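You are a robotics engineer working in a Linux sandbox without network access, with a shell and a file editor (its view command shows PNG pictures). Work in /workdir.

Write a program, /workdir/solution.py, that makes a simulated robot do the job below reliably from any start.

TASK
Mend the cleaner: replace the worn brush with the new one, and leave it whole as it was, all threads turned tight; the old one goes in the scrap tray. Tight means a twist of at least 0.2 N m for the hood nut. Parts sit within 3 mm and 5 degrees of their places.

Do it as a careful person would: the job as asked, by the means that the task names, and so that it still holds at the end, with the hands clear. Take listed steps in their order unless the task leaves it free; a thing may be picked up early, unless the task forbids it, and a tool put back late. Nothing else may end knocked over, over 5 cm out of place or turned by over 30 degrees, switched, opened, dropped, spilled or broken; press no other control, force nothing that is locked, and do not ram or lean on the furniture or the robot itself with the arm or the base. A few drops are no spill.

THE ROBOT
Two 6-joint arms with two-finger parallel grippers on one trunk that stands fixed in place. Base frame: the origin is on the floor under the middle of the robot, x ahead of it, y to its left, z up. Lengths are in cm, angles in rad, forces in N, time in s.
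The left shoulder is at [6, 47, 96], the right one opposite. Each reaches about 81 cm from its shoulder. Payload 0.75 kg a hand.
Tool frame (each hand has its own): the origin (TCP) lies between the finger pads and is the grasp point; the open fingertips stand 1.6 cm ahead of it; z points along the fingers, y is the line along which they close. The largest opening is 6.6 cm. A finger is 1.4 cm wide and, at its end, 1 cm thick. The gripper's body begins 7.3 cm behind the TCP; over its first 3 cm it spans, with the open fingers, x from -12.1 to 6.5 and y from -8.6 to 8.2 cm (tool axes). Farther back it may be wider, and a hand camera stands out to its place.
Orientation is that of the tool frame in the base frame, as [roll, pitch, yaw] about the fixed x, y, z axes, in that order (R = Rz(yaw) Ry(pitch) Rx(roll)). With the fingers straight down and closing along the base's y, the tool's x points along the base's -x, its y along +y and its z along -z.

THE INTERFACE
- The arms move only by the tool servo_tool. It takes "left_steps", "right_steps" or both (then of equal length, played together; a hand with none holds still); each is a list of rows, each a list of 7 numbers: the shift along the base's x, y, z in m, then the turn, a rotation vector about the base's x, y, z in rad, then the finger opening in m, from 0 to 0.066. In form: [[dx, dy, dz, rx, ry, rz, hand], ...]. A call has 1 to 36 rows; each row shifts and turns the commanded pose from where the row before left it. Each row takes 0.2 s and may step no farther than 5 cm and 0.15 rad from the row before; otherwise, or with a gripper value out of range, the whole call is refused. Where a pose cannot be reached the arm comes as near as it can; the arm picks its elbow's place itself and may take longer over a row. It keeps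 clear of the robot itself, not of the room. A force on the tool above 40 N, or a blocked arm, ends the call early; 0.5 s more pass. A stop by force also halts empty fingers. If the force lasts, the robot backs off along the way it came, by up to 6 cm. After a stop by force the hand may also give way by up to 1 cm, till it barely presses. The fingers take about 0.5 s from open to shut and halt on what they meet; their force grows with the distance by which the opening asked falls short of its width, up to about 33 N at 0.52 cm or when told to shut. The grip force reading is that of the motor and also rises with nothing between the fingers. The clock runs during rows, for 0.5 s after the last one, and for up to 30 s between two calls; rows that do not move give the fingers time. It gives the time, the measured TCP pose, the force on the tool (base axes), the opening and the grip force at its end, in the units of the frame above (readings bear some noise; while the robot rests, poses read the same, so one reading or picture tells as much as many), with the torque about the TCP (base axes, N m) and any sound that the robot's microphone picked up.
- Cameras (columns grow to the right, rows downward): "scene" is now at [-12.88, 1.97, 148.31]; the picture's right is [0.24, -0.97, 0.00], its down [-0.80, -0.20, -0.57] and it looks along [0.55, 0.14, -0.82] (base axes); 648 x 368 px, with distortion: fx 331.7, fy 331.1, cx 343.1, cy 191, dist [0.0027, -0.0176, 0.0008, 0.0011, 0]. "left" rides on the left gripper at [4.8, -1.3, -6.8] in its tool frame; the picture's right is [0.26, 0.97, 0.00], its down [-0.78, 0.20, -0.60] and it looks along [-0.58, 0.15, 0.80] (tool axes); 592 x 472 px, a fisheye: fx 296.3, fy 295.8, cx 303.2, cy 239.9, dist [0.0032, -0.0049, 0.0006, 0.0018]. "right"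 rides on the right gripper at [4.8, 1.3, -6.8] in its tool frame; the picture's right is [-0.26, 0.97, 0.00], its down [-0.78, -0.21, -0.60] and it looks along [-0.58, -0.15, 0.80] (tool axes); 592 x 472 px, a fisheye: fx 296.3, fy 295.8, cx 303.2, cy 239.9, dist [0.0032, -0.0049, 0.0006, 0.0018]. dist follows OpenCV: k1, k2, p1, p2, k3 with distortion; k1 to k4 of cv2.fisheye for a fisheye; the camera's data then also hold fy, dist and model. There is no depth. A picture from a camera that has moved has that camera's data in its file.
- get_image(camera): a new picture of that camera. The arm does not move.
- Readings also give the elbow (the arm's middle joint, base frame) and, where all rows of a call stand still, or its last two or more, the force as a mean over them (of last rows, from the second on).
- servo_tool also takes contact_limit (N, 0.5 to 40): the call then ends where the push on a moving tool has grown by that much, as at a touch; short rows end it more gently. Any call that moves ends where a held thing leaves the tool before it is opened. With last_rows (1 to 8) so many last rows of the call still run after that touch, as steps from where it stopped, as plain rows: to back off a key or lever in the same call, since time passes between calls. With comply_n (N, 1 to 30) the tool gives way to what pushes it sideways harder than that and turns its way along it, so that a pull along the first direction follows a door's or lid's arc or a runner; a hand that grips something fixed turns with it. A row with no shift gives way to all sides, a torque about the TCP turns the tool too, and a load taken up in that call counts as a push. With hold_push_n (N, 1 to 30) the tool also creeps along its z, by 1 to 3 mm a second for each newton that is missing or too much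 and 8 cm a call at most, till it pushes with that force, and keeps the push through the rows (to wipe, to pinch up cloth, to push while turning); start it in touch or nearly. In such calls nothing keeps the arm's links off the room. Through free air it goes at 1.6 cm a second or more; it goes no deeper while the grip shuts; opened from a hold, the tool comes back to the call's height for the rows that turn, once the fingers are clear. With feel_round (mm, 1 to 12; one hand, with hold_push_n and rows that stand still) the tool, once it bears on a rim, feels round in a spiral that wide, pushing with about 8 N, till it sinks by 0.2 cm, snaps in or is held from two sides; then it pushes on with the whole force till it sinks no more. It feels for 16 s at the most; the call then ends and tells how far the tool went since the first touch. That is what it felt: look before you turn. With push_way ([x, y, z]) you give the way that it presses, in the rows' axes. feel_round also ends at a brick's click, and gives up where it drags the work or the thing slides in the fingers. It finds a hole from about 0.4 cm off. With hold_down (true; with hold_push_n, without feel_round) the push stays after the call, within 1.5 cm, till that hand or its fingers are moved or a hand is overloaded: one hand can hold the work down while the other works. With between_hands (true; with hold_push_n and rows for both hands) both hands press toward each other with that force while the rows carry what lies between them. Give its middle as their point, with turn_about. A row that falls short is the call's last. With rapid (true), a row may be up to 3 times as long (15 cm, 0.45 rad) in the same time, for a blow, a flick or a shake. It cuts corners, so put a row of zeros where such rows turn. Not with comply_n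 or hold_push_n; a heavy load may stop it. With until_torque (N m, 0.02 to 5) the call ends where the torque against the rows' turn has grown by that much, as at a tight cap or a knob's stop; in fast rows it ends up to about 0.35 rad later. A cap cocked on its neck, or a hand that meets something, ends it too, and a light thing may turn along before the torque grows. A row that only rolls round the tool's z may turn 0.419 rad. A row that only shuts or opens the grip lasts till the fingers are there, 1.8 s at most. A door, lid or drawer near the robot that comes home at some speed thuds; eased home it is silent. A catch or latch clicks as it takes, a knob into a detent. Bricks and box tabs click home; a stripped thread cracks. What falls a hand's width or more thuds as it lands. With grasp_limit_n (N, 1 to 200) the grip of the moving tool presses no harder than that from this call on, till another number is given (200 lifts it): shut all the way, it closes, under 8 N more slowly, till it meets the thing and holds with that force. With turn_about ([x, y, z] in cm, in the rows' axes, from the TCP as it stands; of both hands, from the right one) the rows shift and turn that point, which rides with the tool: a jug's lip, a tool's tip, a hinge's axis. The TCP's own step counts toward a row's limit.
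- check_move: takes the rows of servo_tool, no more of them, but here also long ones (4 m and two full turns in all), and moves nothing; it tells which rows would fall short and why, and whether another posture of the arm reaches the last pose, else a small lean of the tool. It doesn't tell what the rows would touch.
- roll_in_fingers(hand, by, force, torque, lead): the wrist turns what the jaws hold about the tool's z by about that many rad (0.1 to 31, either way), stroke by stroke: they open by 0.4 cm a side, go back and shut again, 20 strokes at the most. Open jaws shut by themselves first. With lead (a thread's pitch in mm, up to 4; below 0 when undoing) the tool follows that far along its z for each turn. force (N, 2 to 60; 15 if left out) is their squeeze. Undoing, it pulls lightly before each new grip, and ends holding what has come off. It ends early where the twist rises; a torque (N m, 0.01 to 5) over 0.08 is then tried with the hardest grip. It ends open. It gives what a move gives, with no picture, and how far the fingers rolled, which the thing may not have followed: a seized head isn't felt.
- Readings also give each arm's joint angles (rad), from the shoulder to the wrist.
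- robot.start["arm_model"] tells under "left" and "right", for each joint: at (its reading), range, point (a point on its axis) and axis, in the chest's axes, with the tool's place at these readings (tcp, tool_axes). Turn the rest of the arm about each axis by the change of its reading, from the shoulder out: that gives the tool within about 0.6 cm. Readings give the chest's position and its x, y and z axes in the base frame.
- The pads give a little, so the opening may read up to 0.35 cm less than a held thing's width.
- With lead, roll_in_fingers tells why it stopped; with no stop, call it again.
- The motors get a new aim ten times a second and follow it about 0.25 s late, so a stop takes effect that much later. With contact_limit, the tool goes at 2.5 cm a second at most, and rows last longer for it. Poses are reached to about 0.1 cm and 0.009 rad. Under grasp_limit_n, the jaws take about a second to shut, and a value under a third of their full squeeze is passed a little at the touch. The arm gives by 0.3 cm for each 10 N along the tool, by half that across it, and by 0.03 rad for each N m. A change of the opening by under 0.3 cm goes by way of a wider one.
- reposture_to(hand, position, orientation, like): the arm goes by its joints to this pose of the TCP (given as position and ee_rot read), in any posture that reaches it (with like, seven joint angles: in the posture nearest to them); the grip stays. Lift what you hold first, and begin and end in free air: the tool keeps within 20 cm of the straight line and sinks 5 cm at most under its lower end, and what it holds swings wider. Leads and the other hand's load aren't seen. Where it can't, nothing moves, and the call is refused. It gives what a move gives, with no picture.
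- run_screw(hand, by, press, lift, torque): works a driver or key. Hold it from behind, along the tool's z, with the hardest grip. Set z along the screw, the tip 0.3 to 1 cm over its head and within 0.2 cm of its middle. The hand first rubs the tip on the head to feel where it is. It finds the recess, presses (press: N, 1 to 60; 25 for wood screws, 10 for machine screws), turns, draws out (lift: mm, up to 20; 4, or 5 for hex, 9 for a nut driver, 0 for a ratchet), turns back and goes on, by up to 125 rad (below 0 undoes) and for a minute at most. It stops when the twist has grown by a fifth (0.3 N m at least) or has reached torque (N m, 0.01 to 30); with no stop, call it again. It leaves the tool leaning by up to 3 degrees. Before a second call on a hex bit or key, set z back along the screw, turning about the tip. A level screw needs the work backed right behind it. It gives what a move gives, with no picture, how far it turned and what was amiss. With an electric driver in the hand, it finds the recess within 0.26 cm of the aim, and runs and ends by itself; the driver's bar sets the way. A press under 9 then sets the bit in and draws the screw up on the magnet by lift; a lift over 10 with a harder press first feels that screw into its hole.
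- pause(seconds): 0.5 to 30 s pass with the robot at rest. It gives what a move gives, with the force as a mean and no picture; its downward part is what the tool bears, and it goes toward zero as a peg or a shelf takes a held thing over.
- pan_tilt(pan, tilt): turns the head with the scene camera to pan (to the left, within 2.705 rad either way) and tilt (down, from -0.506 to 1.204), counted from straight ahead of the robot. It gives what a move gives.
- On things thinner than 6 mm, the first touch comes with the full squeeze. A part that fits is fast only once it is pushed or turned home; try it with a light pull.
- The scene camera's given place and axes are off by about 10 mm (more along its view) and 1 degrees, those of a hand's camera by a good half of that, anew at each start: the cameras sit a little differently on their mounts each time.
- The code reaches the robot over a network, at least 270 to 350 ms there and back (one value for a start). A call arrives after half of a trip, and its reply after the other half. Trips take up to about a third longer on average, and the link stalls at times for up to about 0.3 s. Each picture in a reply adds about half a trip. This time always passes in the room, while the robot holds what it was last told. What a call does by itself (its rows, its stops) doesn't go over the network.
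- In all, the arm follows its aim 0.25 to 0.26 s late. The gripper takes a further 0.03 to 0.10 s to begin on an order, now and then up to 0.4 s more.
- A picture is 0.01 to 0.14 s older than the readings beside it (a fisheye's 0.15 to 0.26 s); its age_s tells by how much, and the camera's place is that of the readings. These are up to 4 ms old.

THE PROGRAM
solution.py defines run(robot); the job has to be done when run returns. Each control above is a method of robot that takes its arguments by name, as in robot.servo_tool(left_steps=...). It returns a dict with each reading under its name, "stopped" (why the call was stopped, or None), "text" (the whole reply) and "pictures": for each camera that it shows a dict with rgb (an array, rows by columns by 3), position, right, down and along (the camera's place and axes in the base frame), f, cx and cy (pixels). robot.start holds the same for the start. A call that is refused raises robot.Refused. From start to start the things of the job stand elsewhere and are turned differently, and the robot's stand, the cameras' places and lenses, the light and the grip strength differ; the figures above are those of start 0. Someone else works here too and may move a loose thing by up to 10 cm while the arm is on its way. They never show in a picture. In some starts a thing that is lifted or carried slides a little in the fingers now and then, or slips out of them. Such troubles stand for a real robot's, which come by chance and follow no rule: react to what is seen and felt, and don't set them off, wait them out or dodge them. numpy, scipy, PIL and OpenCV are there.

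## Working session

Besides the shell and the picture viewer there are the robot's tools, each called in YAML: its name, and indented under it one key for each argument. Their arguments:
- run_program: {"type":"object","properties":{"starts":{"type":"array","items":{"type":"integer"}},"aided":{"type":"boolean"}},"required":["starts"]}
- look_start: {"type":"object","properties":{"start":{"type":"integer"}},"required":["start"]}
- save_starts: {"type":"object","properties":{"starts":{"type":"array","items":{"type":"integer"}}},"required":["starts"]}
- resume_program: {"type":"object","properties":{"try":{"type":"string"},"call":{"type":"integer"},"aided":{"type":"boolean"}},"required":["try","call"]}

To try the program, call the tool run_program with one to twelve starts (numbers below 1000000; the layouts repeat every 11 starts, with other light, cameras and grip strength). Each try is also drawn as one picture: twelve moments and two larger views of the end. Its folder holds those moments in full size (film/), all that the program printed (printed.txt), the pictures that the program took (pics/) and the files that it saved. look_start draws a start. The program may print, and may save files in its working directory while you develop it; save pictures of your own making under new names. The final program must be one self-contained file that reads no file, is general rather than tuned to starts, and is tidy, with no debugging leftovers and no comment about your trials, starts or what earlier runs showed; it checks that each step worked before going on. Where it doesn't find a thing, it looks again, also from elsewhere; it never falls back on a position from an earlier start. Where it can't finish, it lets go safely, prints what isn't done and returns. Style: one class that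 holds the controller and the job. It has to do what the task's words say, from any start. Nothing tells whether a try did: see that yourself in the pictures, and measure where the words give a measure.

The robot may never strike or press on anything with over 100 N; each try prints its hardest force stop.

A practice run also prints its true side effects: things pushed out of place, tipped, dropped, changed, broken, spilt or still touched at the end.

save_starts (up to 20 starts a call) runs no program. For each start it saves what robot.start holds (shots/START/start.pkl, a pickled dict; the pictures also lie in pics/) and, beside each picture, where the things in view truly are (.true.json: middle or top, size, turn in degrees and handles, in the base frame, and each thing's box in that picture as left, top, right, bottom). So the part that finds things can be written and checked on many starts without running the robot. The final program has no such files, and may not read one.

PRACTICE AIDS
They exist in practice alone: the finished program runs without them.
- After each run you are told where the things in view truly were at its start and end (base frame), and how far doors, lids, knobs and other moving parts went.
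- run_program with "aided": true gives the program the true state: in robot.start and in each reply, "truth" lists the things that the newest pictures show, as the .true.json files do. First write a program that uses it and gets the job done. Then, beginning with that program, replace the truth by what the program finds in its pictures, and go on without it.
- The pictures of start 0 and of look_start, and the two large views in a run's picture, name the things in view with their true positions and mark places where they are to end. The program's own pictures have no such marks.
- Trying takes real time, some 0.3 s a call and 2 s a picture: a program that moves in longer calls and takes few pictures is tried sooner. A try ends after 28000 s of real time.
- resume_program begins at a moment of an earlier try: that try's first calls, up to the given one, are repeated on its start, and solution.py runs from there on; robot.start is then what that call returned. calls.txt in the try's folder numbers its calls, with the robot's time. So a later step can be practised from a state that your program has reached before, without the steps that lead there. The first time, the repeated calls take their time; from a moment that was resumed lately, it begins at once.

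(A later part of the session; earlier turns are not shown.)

```bash
cd /workdir; sed -n 850,1300p dev/mender.py
```

```text
        if self.try_at(thing, "cleaner", thing.home, self.look()) > GOOD_MATCH:
            self.note(thing, "cleaner", thing.home)
        else:
            self.note(thing, None, thing.home)

    def find(self, thing, viewpoint):
        """Makes sure of a loose thing's place from viewpoint(thing). Where it isn't there, looks from elsewhere."""
        for lookout in [None, "head", *LOOKOUTS]:
            if lookout == "head":
                seen = self.spot(thing, self.scene_view())
            elif lookout:
                self.travel(self.rolled(self.at_safe_height(upright(*lookout[:2], CLEANER_TOP + 6) @ DOWN), lookout[2]))
                seen = self.spot(thing, self.look())
            else:
                seen = thing.place == "bench"
            for _ in range(3 * seen):
                before = thing.pose
                self.travel(viewpoint(thing))
                if not self.spot(thing, self.look()):
                    break
                if norm(between(before, thing.pose)[:3]) < 2:
                    return
        raise RuntimeError(f"the {thing.kind} wasn't found")

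    # ---- Planning

    def room(self, hand, opening, ignore):
        """The least distance from the hand to the things but one; 0 where it would touch the bench."""
        own = [placed(piece, hand) for piece in HAND + self.fingers(FINGER_BULK, opening)]
        others = [placed(piece, thing.pose) for thing in self.things for piece in thing.pieces
                  if thing.place not in (None, "hand") and thing is not ignore]
        if min(piece["corners"][:, 2].min() for piece in own) < 0.3:
            return 0.0
        return min(gap_between(piece, other) for piece, other in product(own, others))

    def can_take(self, pose):
        """Whether the arm reaches a pose and the safe one above it, with some of the wrist's roll to spare."""
        postures = (self.solve(self.within_reach(goal), self.joints) for goal in (pose, self.at_safe_height(pose)))
        return all(joints is not None and abs(joints[5]) < ROLL_SPAN + 0.2 for joints in postures)

    def plainest(self, poses, thing):
        """Of some poses of the hand for a thing, the plainest that the arm reaches and that keeps clear of all else."""
        def awkwardness(pose):
            return (5 * norm(between(pose, self.within_reach(pose))[3:]) + np.arccos(np.clip(-pose[2, 2], -1, 1))
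                    + 0.05 * norm(between(DOWN, pose)[3:]))

        cramped = []
        for pose in sorted(poses, key=awkwardness)[:120]:
            if self.can_take(pose):
                cramped.append((self.room(self.within_reach(pose), thing.width + 1.6, thing), pose))
                if cramped[-1][0] > 0.55:
                    return pose
        room, pose = max(cramped, key=lambda option: option[0], default=(-1, None))
        if room < 0.1:
            raise RuntimeError(f"the hand has no room at the {thing.kind}")
        return pose

    @staticmethod
    def grip_pose(thing, yaw=0.0, lean=0.0):
        """The hand's pose in a thing's axes when it holds it."""
        aside = 0.05 if thing.kind == "nut" else 0.35
        return (upright(z=thing.tips + 0.4 + 0.4 * abs(lean), yaw=yaw) @ DOWN @ frame(turn=(0, lean, 0))
                @ frame((-aside, 0, 0.4 - FINGERTIP)))

    @staticmethod
    def turns(thing):
        """The turns about its z that leave a thing's shape as it is."""
        return np.arange(24) * np.pi / 12 if thing.round else (0, np.pi)

    def choose_grip(self, thing):
        grips = [self.grip_pose(thing, yaw, lean) for yaw, lean in product(self.turns(thing), np.arange(-0.8, 0.81, 0.1))]
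        return inv(thing.pose) @ self.plainest([thing.pose @ grip for grip in grips], thing)

    def choose_turn(self, pose):
        """The pose for the held part, turned as suits the hand."""
        hands = [self.hand_for(pose @ upright(yaw=yaw)) for yaw in self.turns(self.held)]
        return self.plainest(hands, self.held) @ self.held.pose

    def plan_parking(self, thing):
        """Picks a bare place near the cleaner where the hand can put a part down and take it up again."""
        size = corners_of(thing).max(0)[:2]
        others = [(other.pieces[0], other.parking if other.place in ("cleaner", "hand") else other.pose)
                  for other in self.things if other is not thing and other.place]
        boxes = [apply(pose, piece["corners"])[:, :2] for piece, pose in others if pose is not None]
        spots = sorted(product(BENCH[self.free], (0, -np.pi / 2)),
                       key=lambda spot: norm(spot[0] - (0, 11, 0)) - 6 * spot[1] + 3 * max(0, 2 - spot[0][1]))
        for margin, (centre, yaw) in product((2.2, 1.4), spots):
            half = (size[::-1] if yaw else size) + margin
            if (np.any(np.all(np.abs(BENCH[~self.free] - centre)[:, :2] < half, 1))
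                    or any(np.all((box.min(0) < centre[:2] + half) & (box.max(0) > centre[:2] - half)) for box in boxes)):
                continue
            pose = upright(*centre, yaw)
            hand = pose @ self.grip_pose(thing)
            if norm(between(hand, self.within_reach(hand))[3:]) < 0.06 and self.room(hand, thing.width + 1.6, thing) > 0.7:
                thing.parking = pose
                return
        raise RuntimeError(f"there is no room on the bench for the {thing.kind}")

    # ---- Handling

    def hand_for(self, pose):
        return pose @ inv(self.held.pose)

    def close_on(self, thing):
        """Shuts the fingers on a thing and tells how it sits between them."""
        self.set_fingers(0)
        if not self.is_holding(thing):
            raise RuntimeError(f"the fingers missed the {thing.kind}")
        pose = inv(self.hand) @ thing.pose
        pose[1, 3] = 0
        return pose

    def let_go(self, thing, place, pose):
        """Eases the push, opens the fingers and notes where the part now is."""
        self.send([self.joints] * 2)
        self.set_fingers(thing.width + 1.6)
        self.note(thing, place, pose)

    def pick(self, thing):
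        """Takes up a part from the cleaner or the bench."""
        self.set_fingers(thing.width + 1.6)
        if thing.place != "cleaner":
            self.find(thing, lambda _: self.at_safe_height(thing.pose @ self.choose_grip(thing)))
        grip = self.choose_grip(thing)
        top = corners_of(thing)[:, 2].max()
        self.travel(frame(UP * (top - thing.tips + 1.2)) @ thing.pose @ grip)
        picture = self.look()
        if thing.place == "bench":
            self.confirm(thing, picture)
        self.settle(frame(UP * (top - thing.tips + 0.6)) @ thing.pose @ grip, 0.25, 0.4)
        self.settle(thing.pose @ grip, 0.15, 0.2)
        self.note(thing, "hand", self.close_on(thing))
        self.rise()
        self.look()

    def confirm(self, thing, picture):
        """Makes sure that a loose thing is still where it was last seen."""
        before = thing.pose
        if not self.spot(thing, picture) or norm(between(before, thing.pose)[:3]) > 1:
            raise RuntimeError(f"the {thing.kind} has moved")

    def put_down(self, pose, support=None):
        """Stands the held part on the bench or on a support."""
        pose = self.choose_turn(pose)
        self.travel(frame(UP * 3.5) @ self.hand_for(pose))
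        picture = self.look()
        if support:
            self.confirm(support, picture)
        self.glide(frame(UP * -0.4) @ self.hand_for(pose), pace=0.6, free=False)
        rest = self.world_pose(self.held)
        self.let_go(self.held, "bench", upright(*rest[:2, 3], pose[2, 3], yaw_of(rest)))
        self.rise()

    def park(self, thing):
        """Puts the held part down where the bench is bare now."""
        picture = self.take_picture("scene")
        for other in (self.tray, self.new_brush):
            self.spot(other, picture)
        self.map_bench(picture)
        self.plan_parking(thing)
        self.put_down(thing.parking)
        self.spot(thing, self.look())

    def scrap(self, thing):
        """Puts the held part in the tray."""
        def inside():
            return self.tray.pose @ frame(0.4 * UP)

        self.find(self.tray, lambda _: self.at_safe_height(self.hand_for(self.choose_turn(inside()))))
        self.put_down(inside(), self.tray)
        self.check_scrapped(thing)

    def check_scrapped(self, thing):
        picture = self.look()
        for loose in (self.tray, thing):
            self.spot(loose, picture)
        if np.abs(apply(inv(self.tray.pose) @ thing.pose, corners_of(thing).mean(0))[:2]).max() > 3.5:
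            raise RuntimeError(f"the {thing.kind} isn't in the tray")

    def misfit(self, pose):
        """How far the held part's holes are from where a pose would have them: aside and in height."""
        thing = self.held
        holes = [(x, 0, STUD_TOP - thing.entry if thing.kind == "hood" else 0) for x in ((0,) if thing.round else (-STUD_X, STUD_X))]
        errors = apply(self.world_pose(thing), holes) - apply(pose, holes)
        return norm(errors[:, :2], axis=1).max(), errors[:, 2].mean()

    def align(self, pose, aside, height):
        """Brings the held part to a pose, by looking and correcting."""
        for _ in range(8):
            self.look()
            errors = self.misfit(pose)
            if errors[0] < aside and abs(errors[1]) < height:
                return
            self.glide(self.hand_for(pose))

    def lower_to(self, pose):
        """Moves the held part straight down to a pose, as far as it goes, and tells how much is left."""
        self.glide(self.hand_for(pose), pace=0.5, free=False)
        return self.misfit(pose)[1]

    def fit_on(self, thing):
        """Slides the held part down its pins to its seat."""
        home = self.choose_turn(thing.home) if thing.round else thing.home

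        def at(height):
            return frame(UP * (height - thing.seat)) @ home

        self.travel(self.at_safe_height(self.hand_for(home)))
        if thing.kind == "hood":
            self.align(at(STUD_TOP + 1), 0.25, 0.6)
            self.glide(self.hand_for(at(thing.entry + 1.2)), pace=1.0, free=False)
        for _ in range(2 * TRIES):
            self.align(at(thing.entry + 0.5), 0.07, 0.25)
            if self.lower_to(at(thing.entry - 0.9)) < 0.6:
                break
            self.glide(self.hand_for(at(thing.entry + 0.5)), free=False)
        else:
            raise RuntimeError(f"the {thing.kind} didn't go on its pins")
        self.lower_to(at(thing.seat - 0.5))
        self.look()
        if self.misfit(home)[1] > 0.3:
            raise RuntimeError(f"the {thing.kind} didn't go down to its seat")
        self.let_go(thing, "cleaner", thing.home)
        self.rise()

    # ---- Nuts

    def rolled(self, pose, angle):
        """The pose, turned about the tool's z until the wrist's roll is at an angle."""
        reached = self.within_reach(pose)
        return self.kinematics(np.r_[self.joints_for(reached)[:5], angle])[0]

    def grip_nut(self, nut, angle):
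        """Takes hold of a nut on its stud with the wrist's roll at an angle."""
        grip = nut.home @ self.grip_pose(nut)
        if norm(between(self.hand, grip)[:3]) > 1.5:
            self.set_fingers(nut.width + 1.6)
            self.travel(self.rolled(frame(UP * 2) @ grip, angle))
        else:
            self.glide(frame(UP * 0.4) @ self.hand)
            self.roll(angle)
        self.look()
        self.settle(self.rolled(grip, angle), 0.14, 0.25)
        return self.close_on(nut)

    def comes_off(self, nut, grip):
        """Pulls lightly on the gripped nut. One that follows is then in the hand."""
        start, jacobian = self.kinematics(self.joints)
        pull = PULL * GIVE * jacobian[2]
        self.send(self.joints + np.outer([0, 0.3, 0.7, 1, 1], pull) + np.sign(pull) * self.drive[2])
        if self.hand[2, 3] - start[2, 3] > 0.45 and self.is_holding(nut):
            self.note(nut, "hand", grip)
        return nut is self.held

    @staticmethod
    def advance(nut, angle):
        """Notes that a nut has gone along its thread by a turn of some angle."""
        nut.home = upright(nut.home[0, 3], 0, np.clip(nut.home[2, 3] + PITCH * angle / (2 * np.pi), nut.seat, nut.seat + THREAD))

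    def unscrew(self, nut):
        for _ in range(STROKES):
            grip = self.grip_nut(nut, -ROLL_SPAN)
            if not self.roll(ROLL_SPAN):
                raise RuntimeError(self.reading["stopped"])
            self.advance(nut, 2 * ROLL_SPAN)
            if nut.home[2, 3] > nut.seat + THREAD - PITCH and self.comes_off(nut, grip):
                self.rise()
                self.look()
                return
            self.let_go(nut, "cleaner", nut.home)
        raise RuntimeError("a nut didn't come off")

    def start_thread(self, nut):
        """Sets the held nut on its stud and turns it until a light pull no longer lifts it."""
        self.advance(nut, np.inf)
        for _ in range(TRIES):
            top = nut.home @ upright(yaw=yaw_of(self.rolled(nut.home @ self.grip_pose(nut), ROLL_SPAN) @ nut.pose))
            self.travel(self.at_safe_height(self.hand_for(top)))
            self.align(frame(UP * 0.65) @ top, 0.07, 0.25)
            self.lower_to(frame(UP * -0.8) @ top)
            grip = nut.pose
            self.note(nut, "cleaner", nut.home)
            self.roll(-ROLL_SPAN, 0.25)
            if not self.comes_off(nut, grip):
                self.advance(nut, -2 * ROLL_SPAN)
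                self.let_go(nut, "cleaner", nut.home)
                return
        raise RuntimeError("a nut didn't take its thread")

    def twist(self):
        """The torque (N m) with which the wrist turns the held nut down."""
        return -np.dot(self.reading["left_moment"], self.forward(self.joints)[0][:3, 2])

    def turn_tight(self):
        """Turns the held nut on in small steps. Tells whether it has come tight."""
        twists = [0.0]
        while self.command[5] > -ROLL_SPAN - 0.3 and (len(twists) < 8 or max(twists[-3:]) > SEATED_TORQUE):
            self.roll(self.command[5] - 0.04)
            twists.append(self.twist())
            if np.mean(twists[-2:]) > TIGHT_TORQUE:
                return True
        return False

    def tighten(self, nut):
        """Runs a nut down its thread, stroke by stroke, until it is tight."""
        for _ in range(STROKES):
            self.grip_nut(nut, ROLL_SPAN)
            tight = nut.home[2, 3] < nut.seat + 0.01 and self.turn_tight()
            while not tight and self.command[5] > -ROLL_SPAN + 0.01:
                if not self.roll(-ROLL_SPAN, 0.2, until_torque=SEATED_TORQUE):
                    tight = self.turn_tight()
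            self.advance(nut, -np.inf if tight else -2 * ROLL_SPAN)
            self.let_go(nut, "cleaner", nut.home)
            if tight:
                self.rise()
                return
        raise RuntimeError("a nut didn't come tight")

    # ---- The job

    def persist(self, step, *arguments):
        """Does a step; after a mishap, begins it again."""
        for attempt in range(TRIES):
            try:
                return step(*arguments)
            except RuntimeError as mishap:
                self.mishap(mishap)
                if attempt == TRIES - 1:
                    raise
                if self.held and not self.is_holding():
                    self.note(self.held, None, self.held.home)
                if not self.held:
                    self.send([self.joints] * 2)
                    self.set_fingers(max(self.opening, self.reading["left_finger_gap"] + 1.6 * (self.opening == 0)))
                self.rise()

    def bring(self, thing, action):
        """Takes a part, unless it is in the hand, and does something with it."""
        if thing.place is None:
            self.set_fingers(OPEN)
            self.retrace(thing)
        if thing.kind == "nut" and thing.place == "cleaner":
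            self.unscrew(thing)
        elif thing is not self.held:
            self.pick(thing)
        action(thing)

    def mishap(self, mishap):
        print(f"Trying again: {mishap}.")

    def survey(self):
        """Finds the tray and the new brush, and plans where the parts can wait."""
        picture = self.scene_view()
        for thing in (self.tray, self.new_brush):
            if not self.spot(thing, picture):
                self.find(thing, lambda _: self.at_safe_height(upright(*thing.pose[:3, 3]) @ DOWN))
        self.map_bench(picture)
        for thing in (self.hood, self.guard, self.bridge, *self.nuts):
            self.plan_parking(thing)

    def worn_brush(self):
        """The one of the two uncovered brushes that has lost its golden colour."""
        for x, y, yaw in ((0, 6, -1.6), (0, -1, 1.6), (3, 4, -0.8)):
            self.travel(upright(x, y, CLEANER_TOP + 5, yaw) @ DOWN)
            picture = self.look()
            gold = self.colours(picture, self.base, *self.brushes)["gold"]
            ring = rim(1.1, 2.97, 0, 1, 36)[:, :3]
            shares = [np.nanmean([0, *self.seen_at(picture, gold, apply(brush.home, ring))]) for brush in self.brushes]
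            if max(shares) > 0.4 and min(shares) < 0.5 * max(shares):
                brush = self.brushes[np.argmin(shares)]
                vars(brush).update(PARTS["worn brush"], kind="worn brush")
                return brush
        raise RuntimeError("the worn brush couldn't be told from the good one")

    def prepare(self):
        for side in ("right", "left"):
            self.stand_by(side)
        self.calibrate_camera()
        self.find_cleaner()
        self.survey()

    def finish(self):
        self.scene_view()
        self.stand_by("left")

    def mend(self):
        self.prepare()
        for thing in (*self.nuts, self.guard, self.hood, self.bridge):
            self.persist(self.bring, thing, self.park)
        worn = self.worn_brush()
        self.persist(self.bring, worn, self.scrap)
        self.new_brush.home = worn.home
        for thing in (self.new_brush, self.bridge, self.hood, self.guard):
            self.persist(self.bring, thing, self.fit_on)
        for nut in self.nuts:
            self.persist(self.bring, nut, self.start_thread)
            self.persist(self.tighten, nut)
        self.finish()
```

```bash
cd /workdir; cat dev/dbg.py; cat dev/ed.py; cat dev/sl
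```

```text
import os
os.environ.setdefault('OMP_NUM_THREADS','1')
import sys, json, pickle, time, traceback, functools, warnings
from mender import *
import mender
np.set_printoptions(precision=2, suppress=True, linewidth=220)
CFG=json.load(open('/workdir/dev/cfg.json')) if os.path.exists('/workdir/dev/cfg.json') else {}
class Proxy:
    def __init__(s,r): s._r=r; s.calls=0; s.start=r.start; s.Refused=r.Refused; s.truth={}; s.on=None
    def __getattr__(s,n):
        f=getattr(s._r,n)
        def g(*a,**k):
            s.calls+=1; out=f(*a,**k)
            if s.on: s.on(n,k,out)
            return out
        return g
def xyz(p): return np.r_[p[:3,3],np.degrees(np.arctan2(p[1,0],p[0,0])),np.degrees(np.arccos(min(1,abs(p[2,2]))))]
def overlay(m,pic,name):
    im=cv2.resize((255*(pic['rgb'][...,::-1]/255.)**0.8).astype(np.uint8),None,fx=1.5,fy=1.5,interpolation=cv2.INTER_CUBIC)
    sc=m.screens(pic)
    for t in m.things:
        if not t.place: continue
        P=m.world_pose(t,pic); pts=m.visible_edges(pic,t,P,sc)[0]
        if not len(pts): continue
        for u in project(pic,apply(inv(pic['pose'])@P,pts)):
            q=(u+.5)*1.5-.5; cv2.circle(im,(int(q[0]*16),int(q[1]*16)),14,{'hand':(255,0,255),'bench':(0,255,255)}.get(t.place,(0,255,0)),-1,cv2.LINE_AA,4)
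    cv2.imwrite(name,im,[cv2.IMWRITE_JPEG_QUALITY,80])
class Dbg(Mender):
    depth=0; lastpic=None; step=0
    def __init__(s,robot):
        s.logf=open('log.txt','w'); os.makedirs('ov',exist_ok=True); p=Proxy(robot); p.on=s.on_call; s.seen={}
        if CFG.get('resume'):
            d=pickle.load(open(CFG['resume'],'rb')); p.calls=d.pop('calls'); p.start=d.pop('start'); s.__dict__.update(d); s.robot=p
            for t in s.things: vars(t).update(PARTS[t.kind])
        else: super().__init__(p)
    def say(s,*a): print(f"[{s.robot.calls:4d} {s.reading['t']:6.1f}]"+'  '*s.depth,*a,file=s.logf,flush=True)
    def on_call(s,n,k,out):
        snd=[l for l in out.get('text','').split('\n') if any(w in l.lower() for w in('sound','thud','click','crack','heard'))]
        if out.get('stopped') or snd: s.say('!!',n,out.get('stopped'),snd)
        if CFG.get('truth'):
            seen={}
            for t in out.get('truth') or []:
                if 'centre' not in t or t['name'] in('leaflet','hold-down bar'): continue
                c=np.array(t['centre'],float); nm=t['name']
                if nm=='brush hood' and not hasattr(s,'W'): s.W=inv(upright(*np.round(c[:2],1),74,np.pi/4))
                if hasattr(s,'W'): seen.setdefault(nm,[]).append((*np.round(apply(s.W,c),2).tolist(),round((t['yaw']+135+180)%360-180,1),t.get('tilt')))
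            for nm,v in seen.items():
                if s.seen.get(nm)!=v and 'solar' not in nm and not(s.held and s.held.kind.split()[-1] in nm and not CFG.get('truth')>1): s.say('   TRUE',nm,v)
                s.seen[nm]=v
    def state(s): return {k:v for k,v in s.__dict__.items() if k not in('robot','logf','lastpic','depth')}
    def ckpt(s):
        d=s.state(); d['calls']=s.robot.calls; d['start']={k:v for k,v in s.robot.start.items() if k!='pictures'}; pickle.dump(d,open(f'ck{s.step:02d}_{s.robot.calls}.pkl','wb')); s.say('== step',s.step)
    def take_picture(s,camera='left'):
        pic=super().take_picture(camera); pic['n']=s.robot.calls
        if CFG.get('pkl',1):
            d=s.state(); d['pic']={k:v for k,v in pic.items() if k not in('tone','rgb')}; d['png']=cv2.imencode('.png',pic['rgb'])[1]
            d['things']=[{k:v for k,v in vars(t).items() if k!='pieces'} for t in s.things]; d['held']=[t is s.held for t in s.things]
            for k in('base','hood','guard','bridge','nuts','brushes','new_brush','tray'): d.pop(k)
            pickle.dump(d,open(f"ov/{pic['n']:04d}.pkl",'wb'))
        return pic
    def look(s,*a,**k):
        h=s.hand; pic=super().look(*a,**k); d=between(h,s.hand)
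        s.say('look m=%.2f'%pic['match'],'hand',xyz(s.hand),'corr',d[:3],'%.1fdeg'%np.degrees(norm(d[3:])),*(['held m=%.2f'%s.held.match,s.held.pose[:3,3],np.degrees(between(DOWN,s.held.pose)[3:]) if not s.held.round else np.degrees(s.held.pose[:2,2]),'at',xyz(s.world_pose(s.held))] if s.held else []))
        overlay(s,pic,f"ov/{pic['n']:04d}.jpg"); return pic
    def spot(s,thing,pic):
        r=super().spot(thing,pic); s.say('spot',thing.kind,r,'m=%.2f'%getattr(thing,'match',0),xyz(thing.pose)); overlay(s,pic,f"ov/{pic['n']:04d}.jpg"); return r
    def try_at(s,thing,place,pose,pic):
        r=super().try_at(thing,place,pose,pic)
        if place!='bench' or r<.75: s.say('try',thing.kind,place,'m=%.2f'%r,xyz(thing.pose))
        return r
    def fit_cleaner(s,pic,*a,**k):
        r=super().fit_cleaner(pic,*a,**k)
        if k or pic['model']!='fisheye': s.say('fitc m=%.2f'%pic['match'],pic['pose'][:3,3]); overlay(s,pic,f"ov/{pic['n']:04d}.jpg")
        return r
    def search(s,*a,**k):
        t=time.process_time(); r=super().search(*a,**k); s.say('search %.2f'%r[0],None if r[1] is None else xyz(r[1]),'%.1fs'%(time.process_time()-t)); return r
    def follow(s,path,free=True):
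        try: super().follow(path,free)
        finally:
            G=s.kinematics(path[-1])[0]; s.say('move' if free else 'push',len(path),xyz(G),'err',between(G,s.hand)[:3],'dq',1e3*(s.joints-path[-1]),'F',np.array(s.reading['left_force']),'gap',s.reading['left_finger_gap'])
    def roll(s,angle,*a,**k):
        r=super().roll(angle,*a,**k); s.say('roll',angle,k,'->%.3f'%s.joints[5],xyz(s.hand),'twist %.2f'%s.twist(),'gap',s.reading['left_finger_gap']); return r
    def set_fingers(s,o,**k):
        super().set_fingers(o,**k); s.say('fingers',o,k,s.reading['left_finger_gap'],s.reading['left_finger_force'],xyz(s.hand))
    def comes_off(s,nut,grip):
        z=s.hand[2,3]; r=super().comes_off(nut,grip); s.say('pull',r,'rise %.2f'%(s.hand[2,3]-z),'F',s.reading['left_force']); return r
    drop_at=None; carried=0
    def note(s,thing,place,pose):
        if place=='hand' and s.held is None and CFG.get('drop'):
            if not hasattr(s,'rng'): s.rng=np.random.default_rng(int(abs(s.robot.start['left_position'][0]*1e4+s.mount[0,3]*1e6))+CFG.get('seed',0))
            p=CFG['drop'].get(thing.kind,CFG['drop'].get('all',0))
            s.drop_at=s.rng.uniform(*CFG.get('span',(1,40))) if s.rng.random()<p and getattr(thing,'dropped_in',None)!=s.step else None; s.carried=0
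        super().note(thing,place,pose)
    def send(s,commands,**k):
        if s.held and s.drop_at is not None:
            p=s.forward(s.command)[0][:3,3]
            for i,c in enumerate(commands):
                q=s.forward(c)[0][:3,3]; s.carried+=norm(q-p)*(i>0); p=q
                if s.carried>s.drop_at and 0<i<len(commands)-3:
                    s.drop_at=None; rows=[]; s.held.dropped_in=s.step
                    for j,s.command in enumerate(commands[max(0,0):i+3]):
                        aim=s.aim_for(s.command); st,s.aim=between(s.aim,aim),aim
                        rows.append([*(st[:3]/100).tolist(),*st[3:].tolist(),min(6.6,s.held.width+.5)/100 if j>=i else 0.])
                    for f in range(0,len(rows),36): s.reading=s.robot.servo_tool(left_steps=rows[f:f+36])
                    s.say('DROP',s.held.kind,'after %.1f'%s.carried,'at',xyz(s.kinematics(commands[i])[0]@s.held.pose)); s.set_fingers(0); return False
        return super().send(commands,**k)
    def mishap(s,e): s.say('MISHAP',e); print('mishap',e)
    def steps(s):
        P=functools.partial
        def worn(): s.worn=s.worn_brush(); s.new_brush.home=s.worn.home
        return ([s.prepare]+[P(s.persist,s.bring,t,s.park) for t in(*s.nuts,s.guard,s.hood,s.bridge)]+[worn,lambda:s.persist(s.bring,s.worn,s.scrap)]
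            +[P(s.persist,s.bring,t,s.fit_on) for t in(s.new_brush,s.bridge,s.hood,s.guard)]
            +[f for n in s.nuts for f in(P(s.persist,s.bring,n,s.start_thread),P(s.persist,s.tighten,n))]+[s.finish])

    def mend(s):
        for s.step,f in list(enumerate(s.steps()))[s.step:CFG.get('until',99)]: s.ckpt(); f()
        s.step+=1; s.ckpt()
def traced(name):
    def g(s,*a,**k):
        s.say('>',name,*[x.kind for x in a if hasattr(x,'kind')]); s.depth+=1
        try: r=getattr(super(Dbg,s),name)(*a,**k)
        finally: s.depth-=1
        if name=='calibrate_camera': s.say('mount',s.mount[:3,3],cv2.Rodrigues(s.mount[:3,:3])[0].ravel().round(4).tolist())
        if name.startswith('sight'): s.say('stand',r,xyz(inv(s.stand)))
        if name=='plan_parking': s.say('parking',xyz(a[0].parking))
        if name=='worn_brush': s.say('worn',xyz(r.home))
        return r
    setattr(Dbg,name,g)
for n in 'retrace calibrate_camera sight_cleaner_from_head sight_cleaner_from_hand scene_view find plan_parking pick put_down scrap align fit_on unscrew start_thread worn_brush tighten turn_tight'.split():
    if hasattr(Mender,n): traced(n)
def run(robot):
    t=time.time(); m=Dbg(robot)
    try:
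        if CFG.get('exp'):
            import importlib; importlib.import_module(CFG['exp']).go(m)
        else: m.mend()
        print('done')
    except Exception as e:
        m.say(traceback.format_exc()); print('FAILED at step',m.step,repr(e))
    print('calls',m.robot.calls,'t',m.reading['t'],'real %.0f'%(time.time()-t),'cpu %.0f'%time.process_time())
import re
class Ed:
    def __init__(s,f='/workdir/dev/body.py'): s.f=f; s.t=open(f).read()
    def rep(s,a,b):
        assert s.t.count(a)==1,(s.t.count(a),a); s.t=s.t.replace(a,b)
    def meth(s,name,new):
        m=re.search(r'(    @staticmethod\n|    @property\n)?    def %s\(.*?(?=\n    (?:def |@|# ----)|\n\n\ndef |\Z)'%name,s.t,re.S); assert m,name
        s.t=s.t[:m.start()]+(new.strip('\n')+'\n' if new else '')+s.t[m.end()+(0 if new else 1):]
    def save(s): open(s.f,'w').write(s.t)
#!/bin/bash
# sl run from_call to_call
awk -v a=$2 -v b=$3 '{n=substr($0,2,4)+0} /^\[/ && n>=a && n<=b' /workdir/runs/$1/log.txt | grep -v "solar\|^  " | sed 's/dq \[[^]]*\]//; s/  */ /g; s/\[ /[/g' | cut -c1-${4:-200}
```

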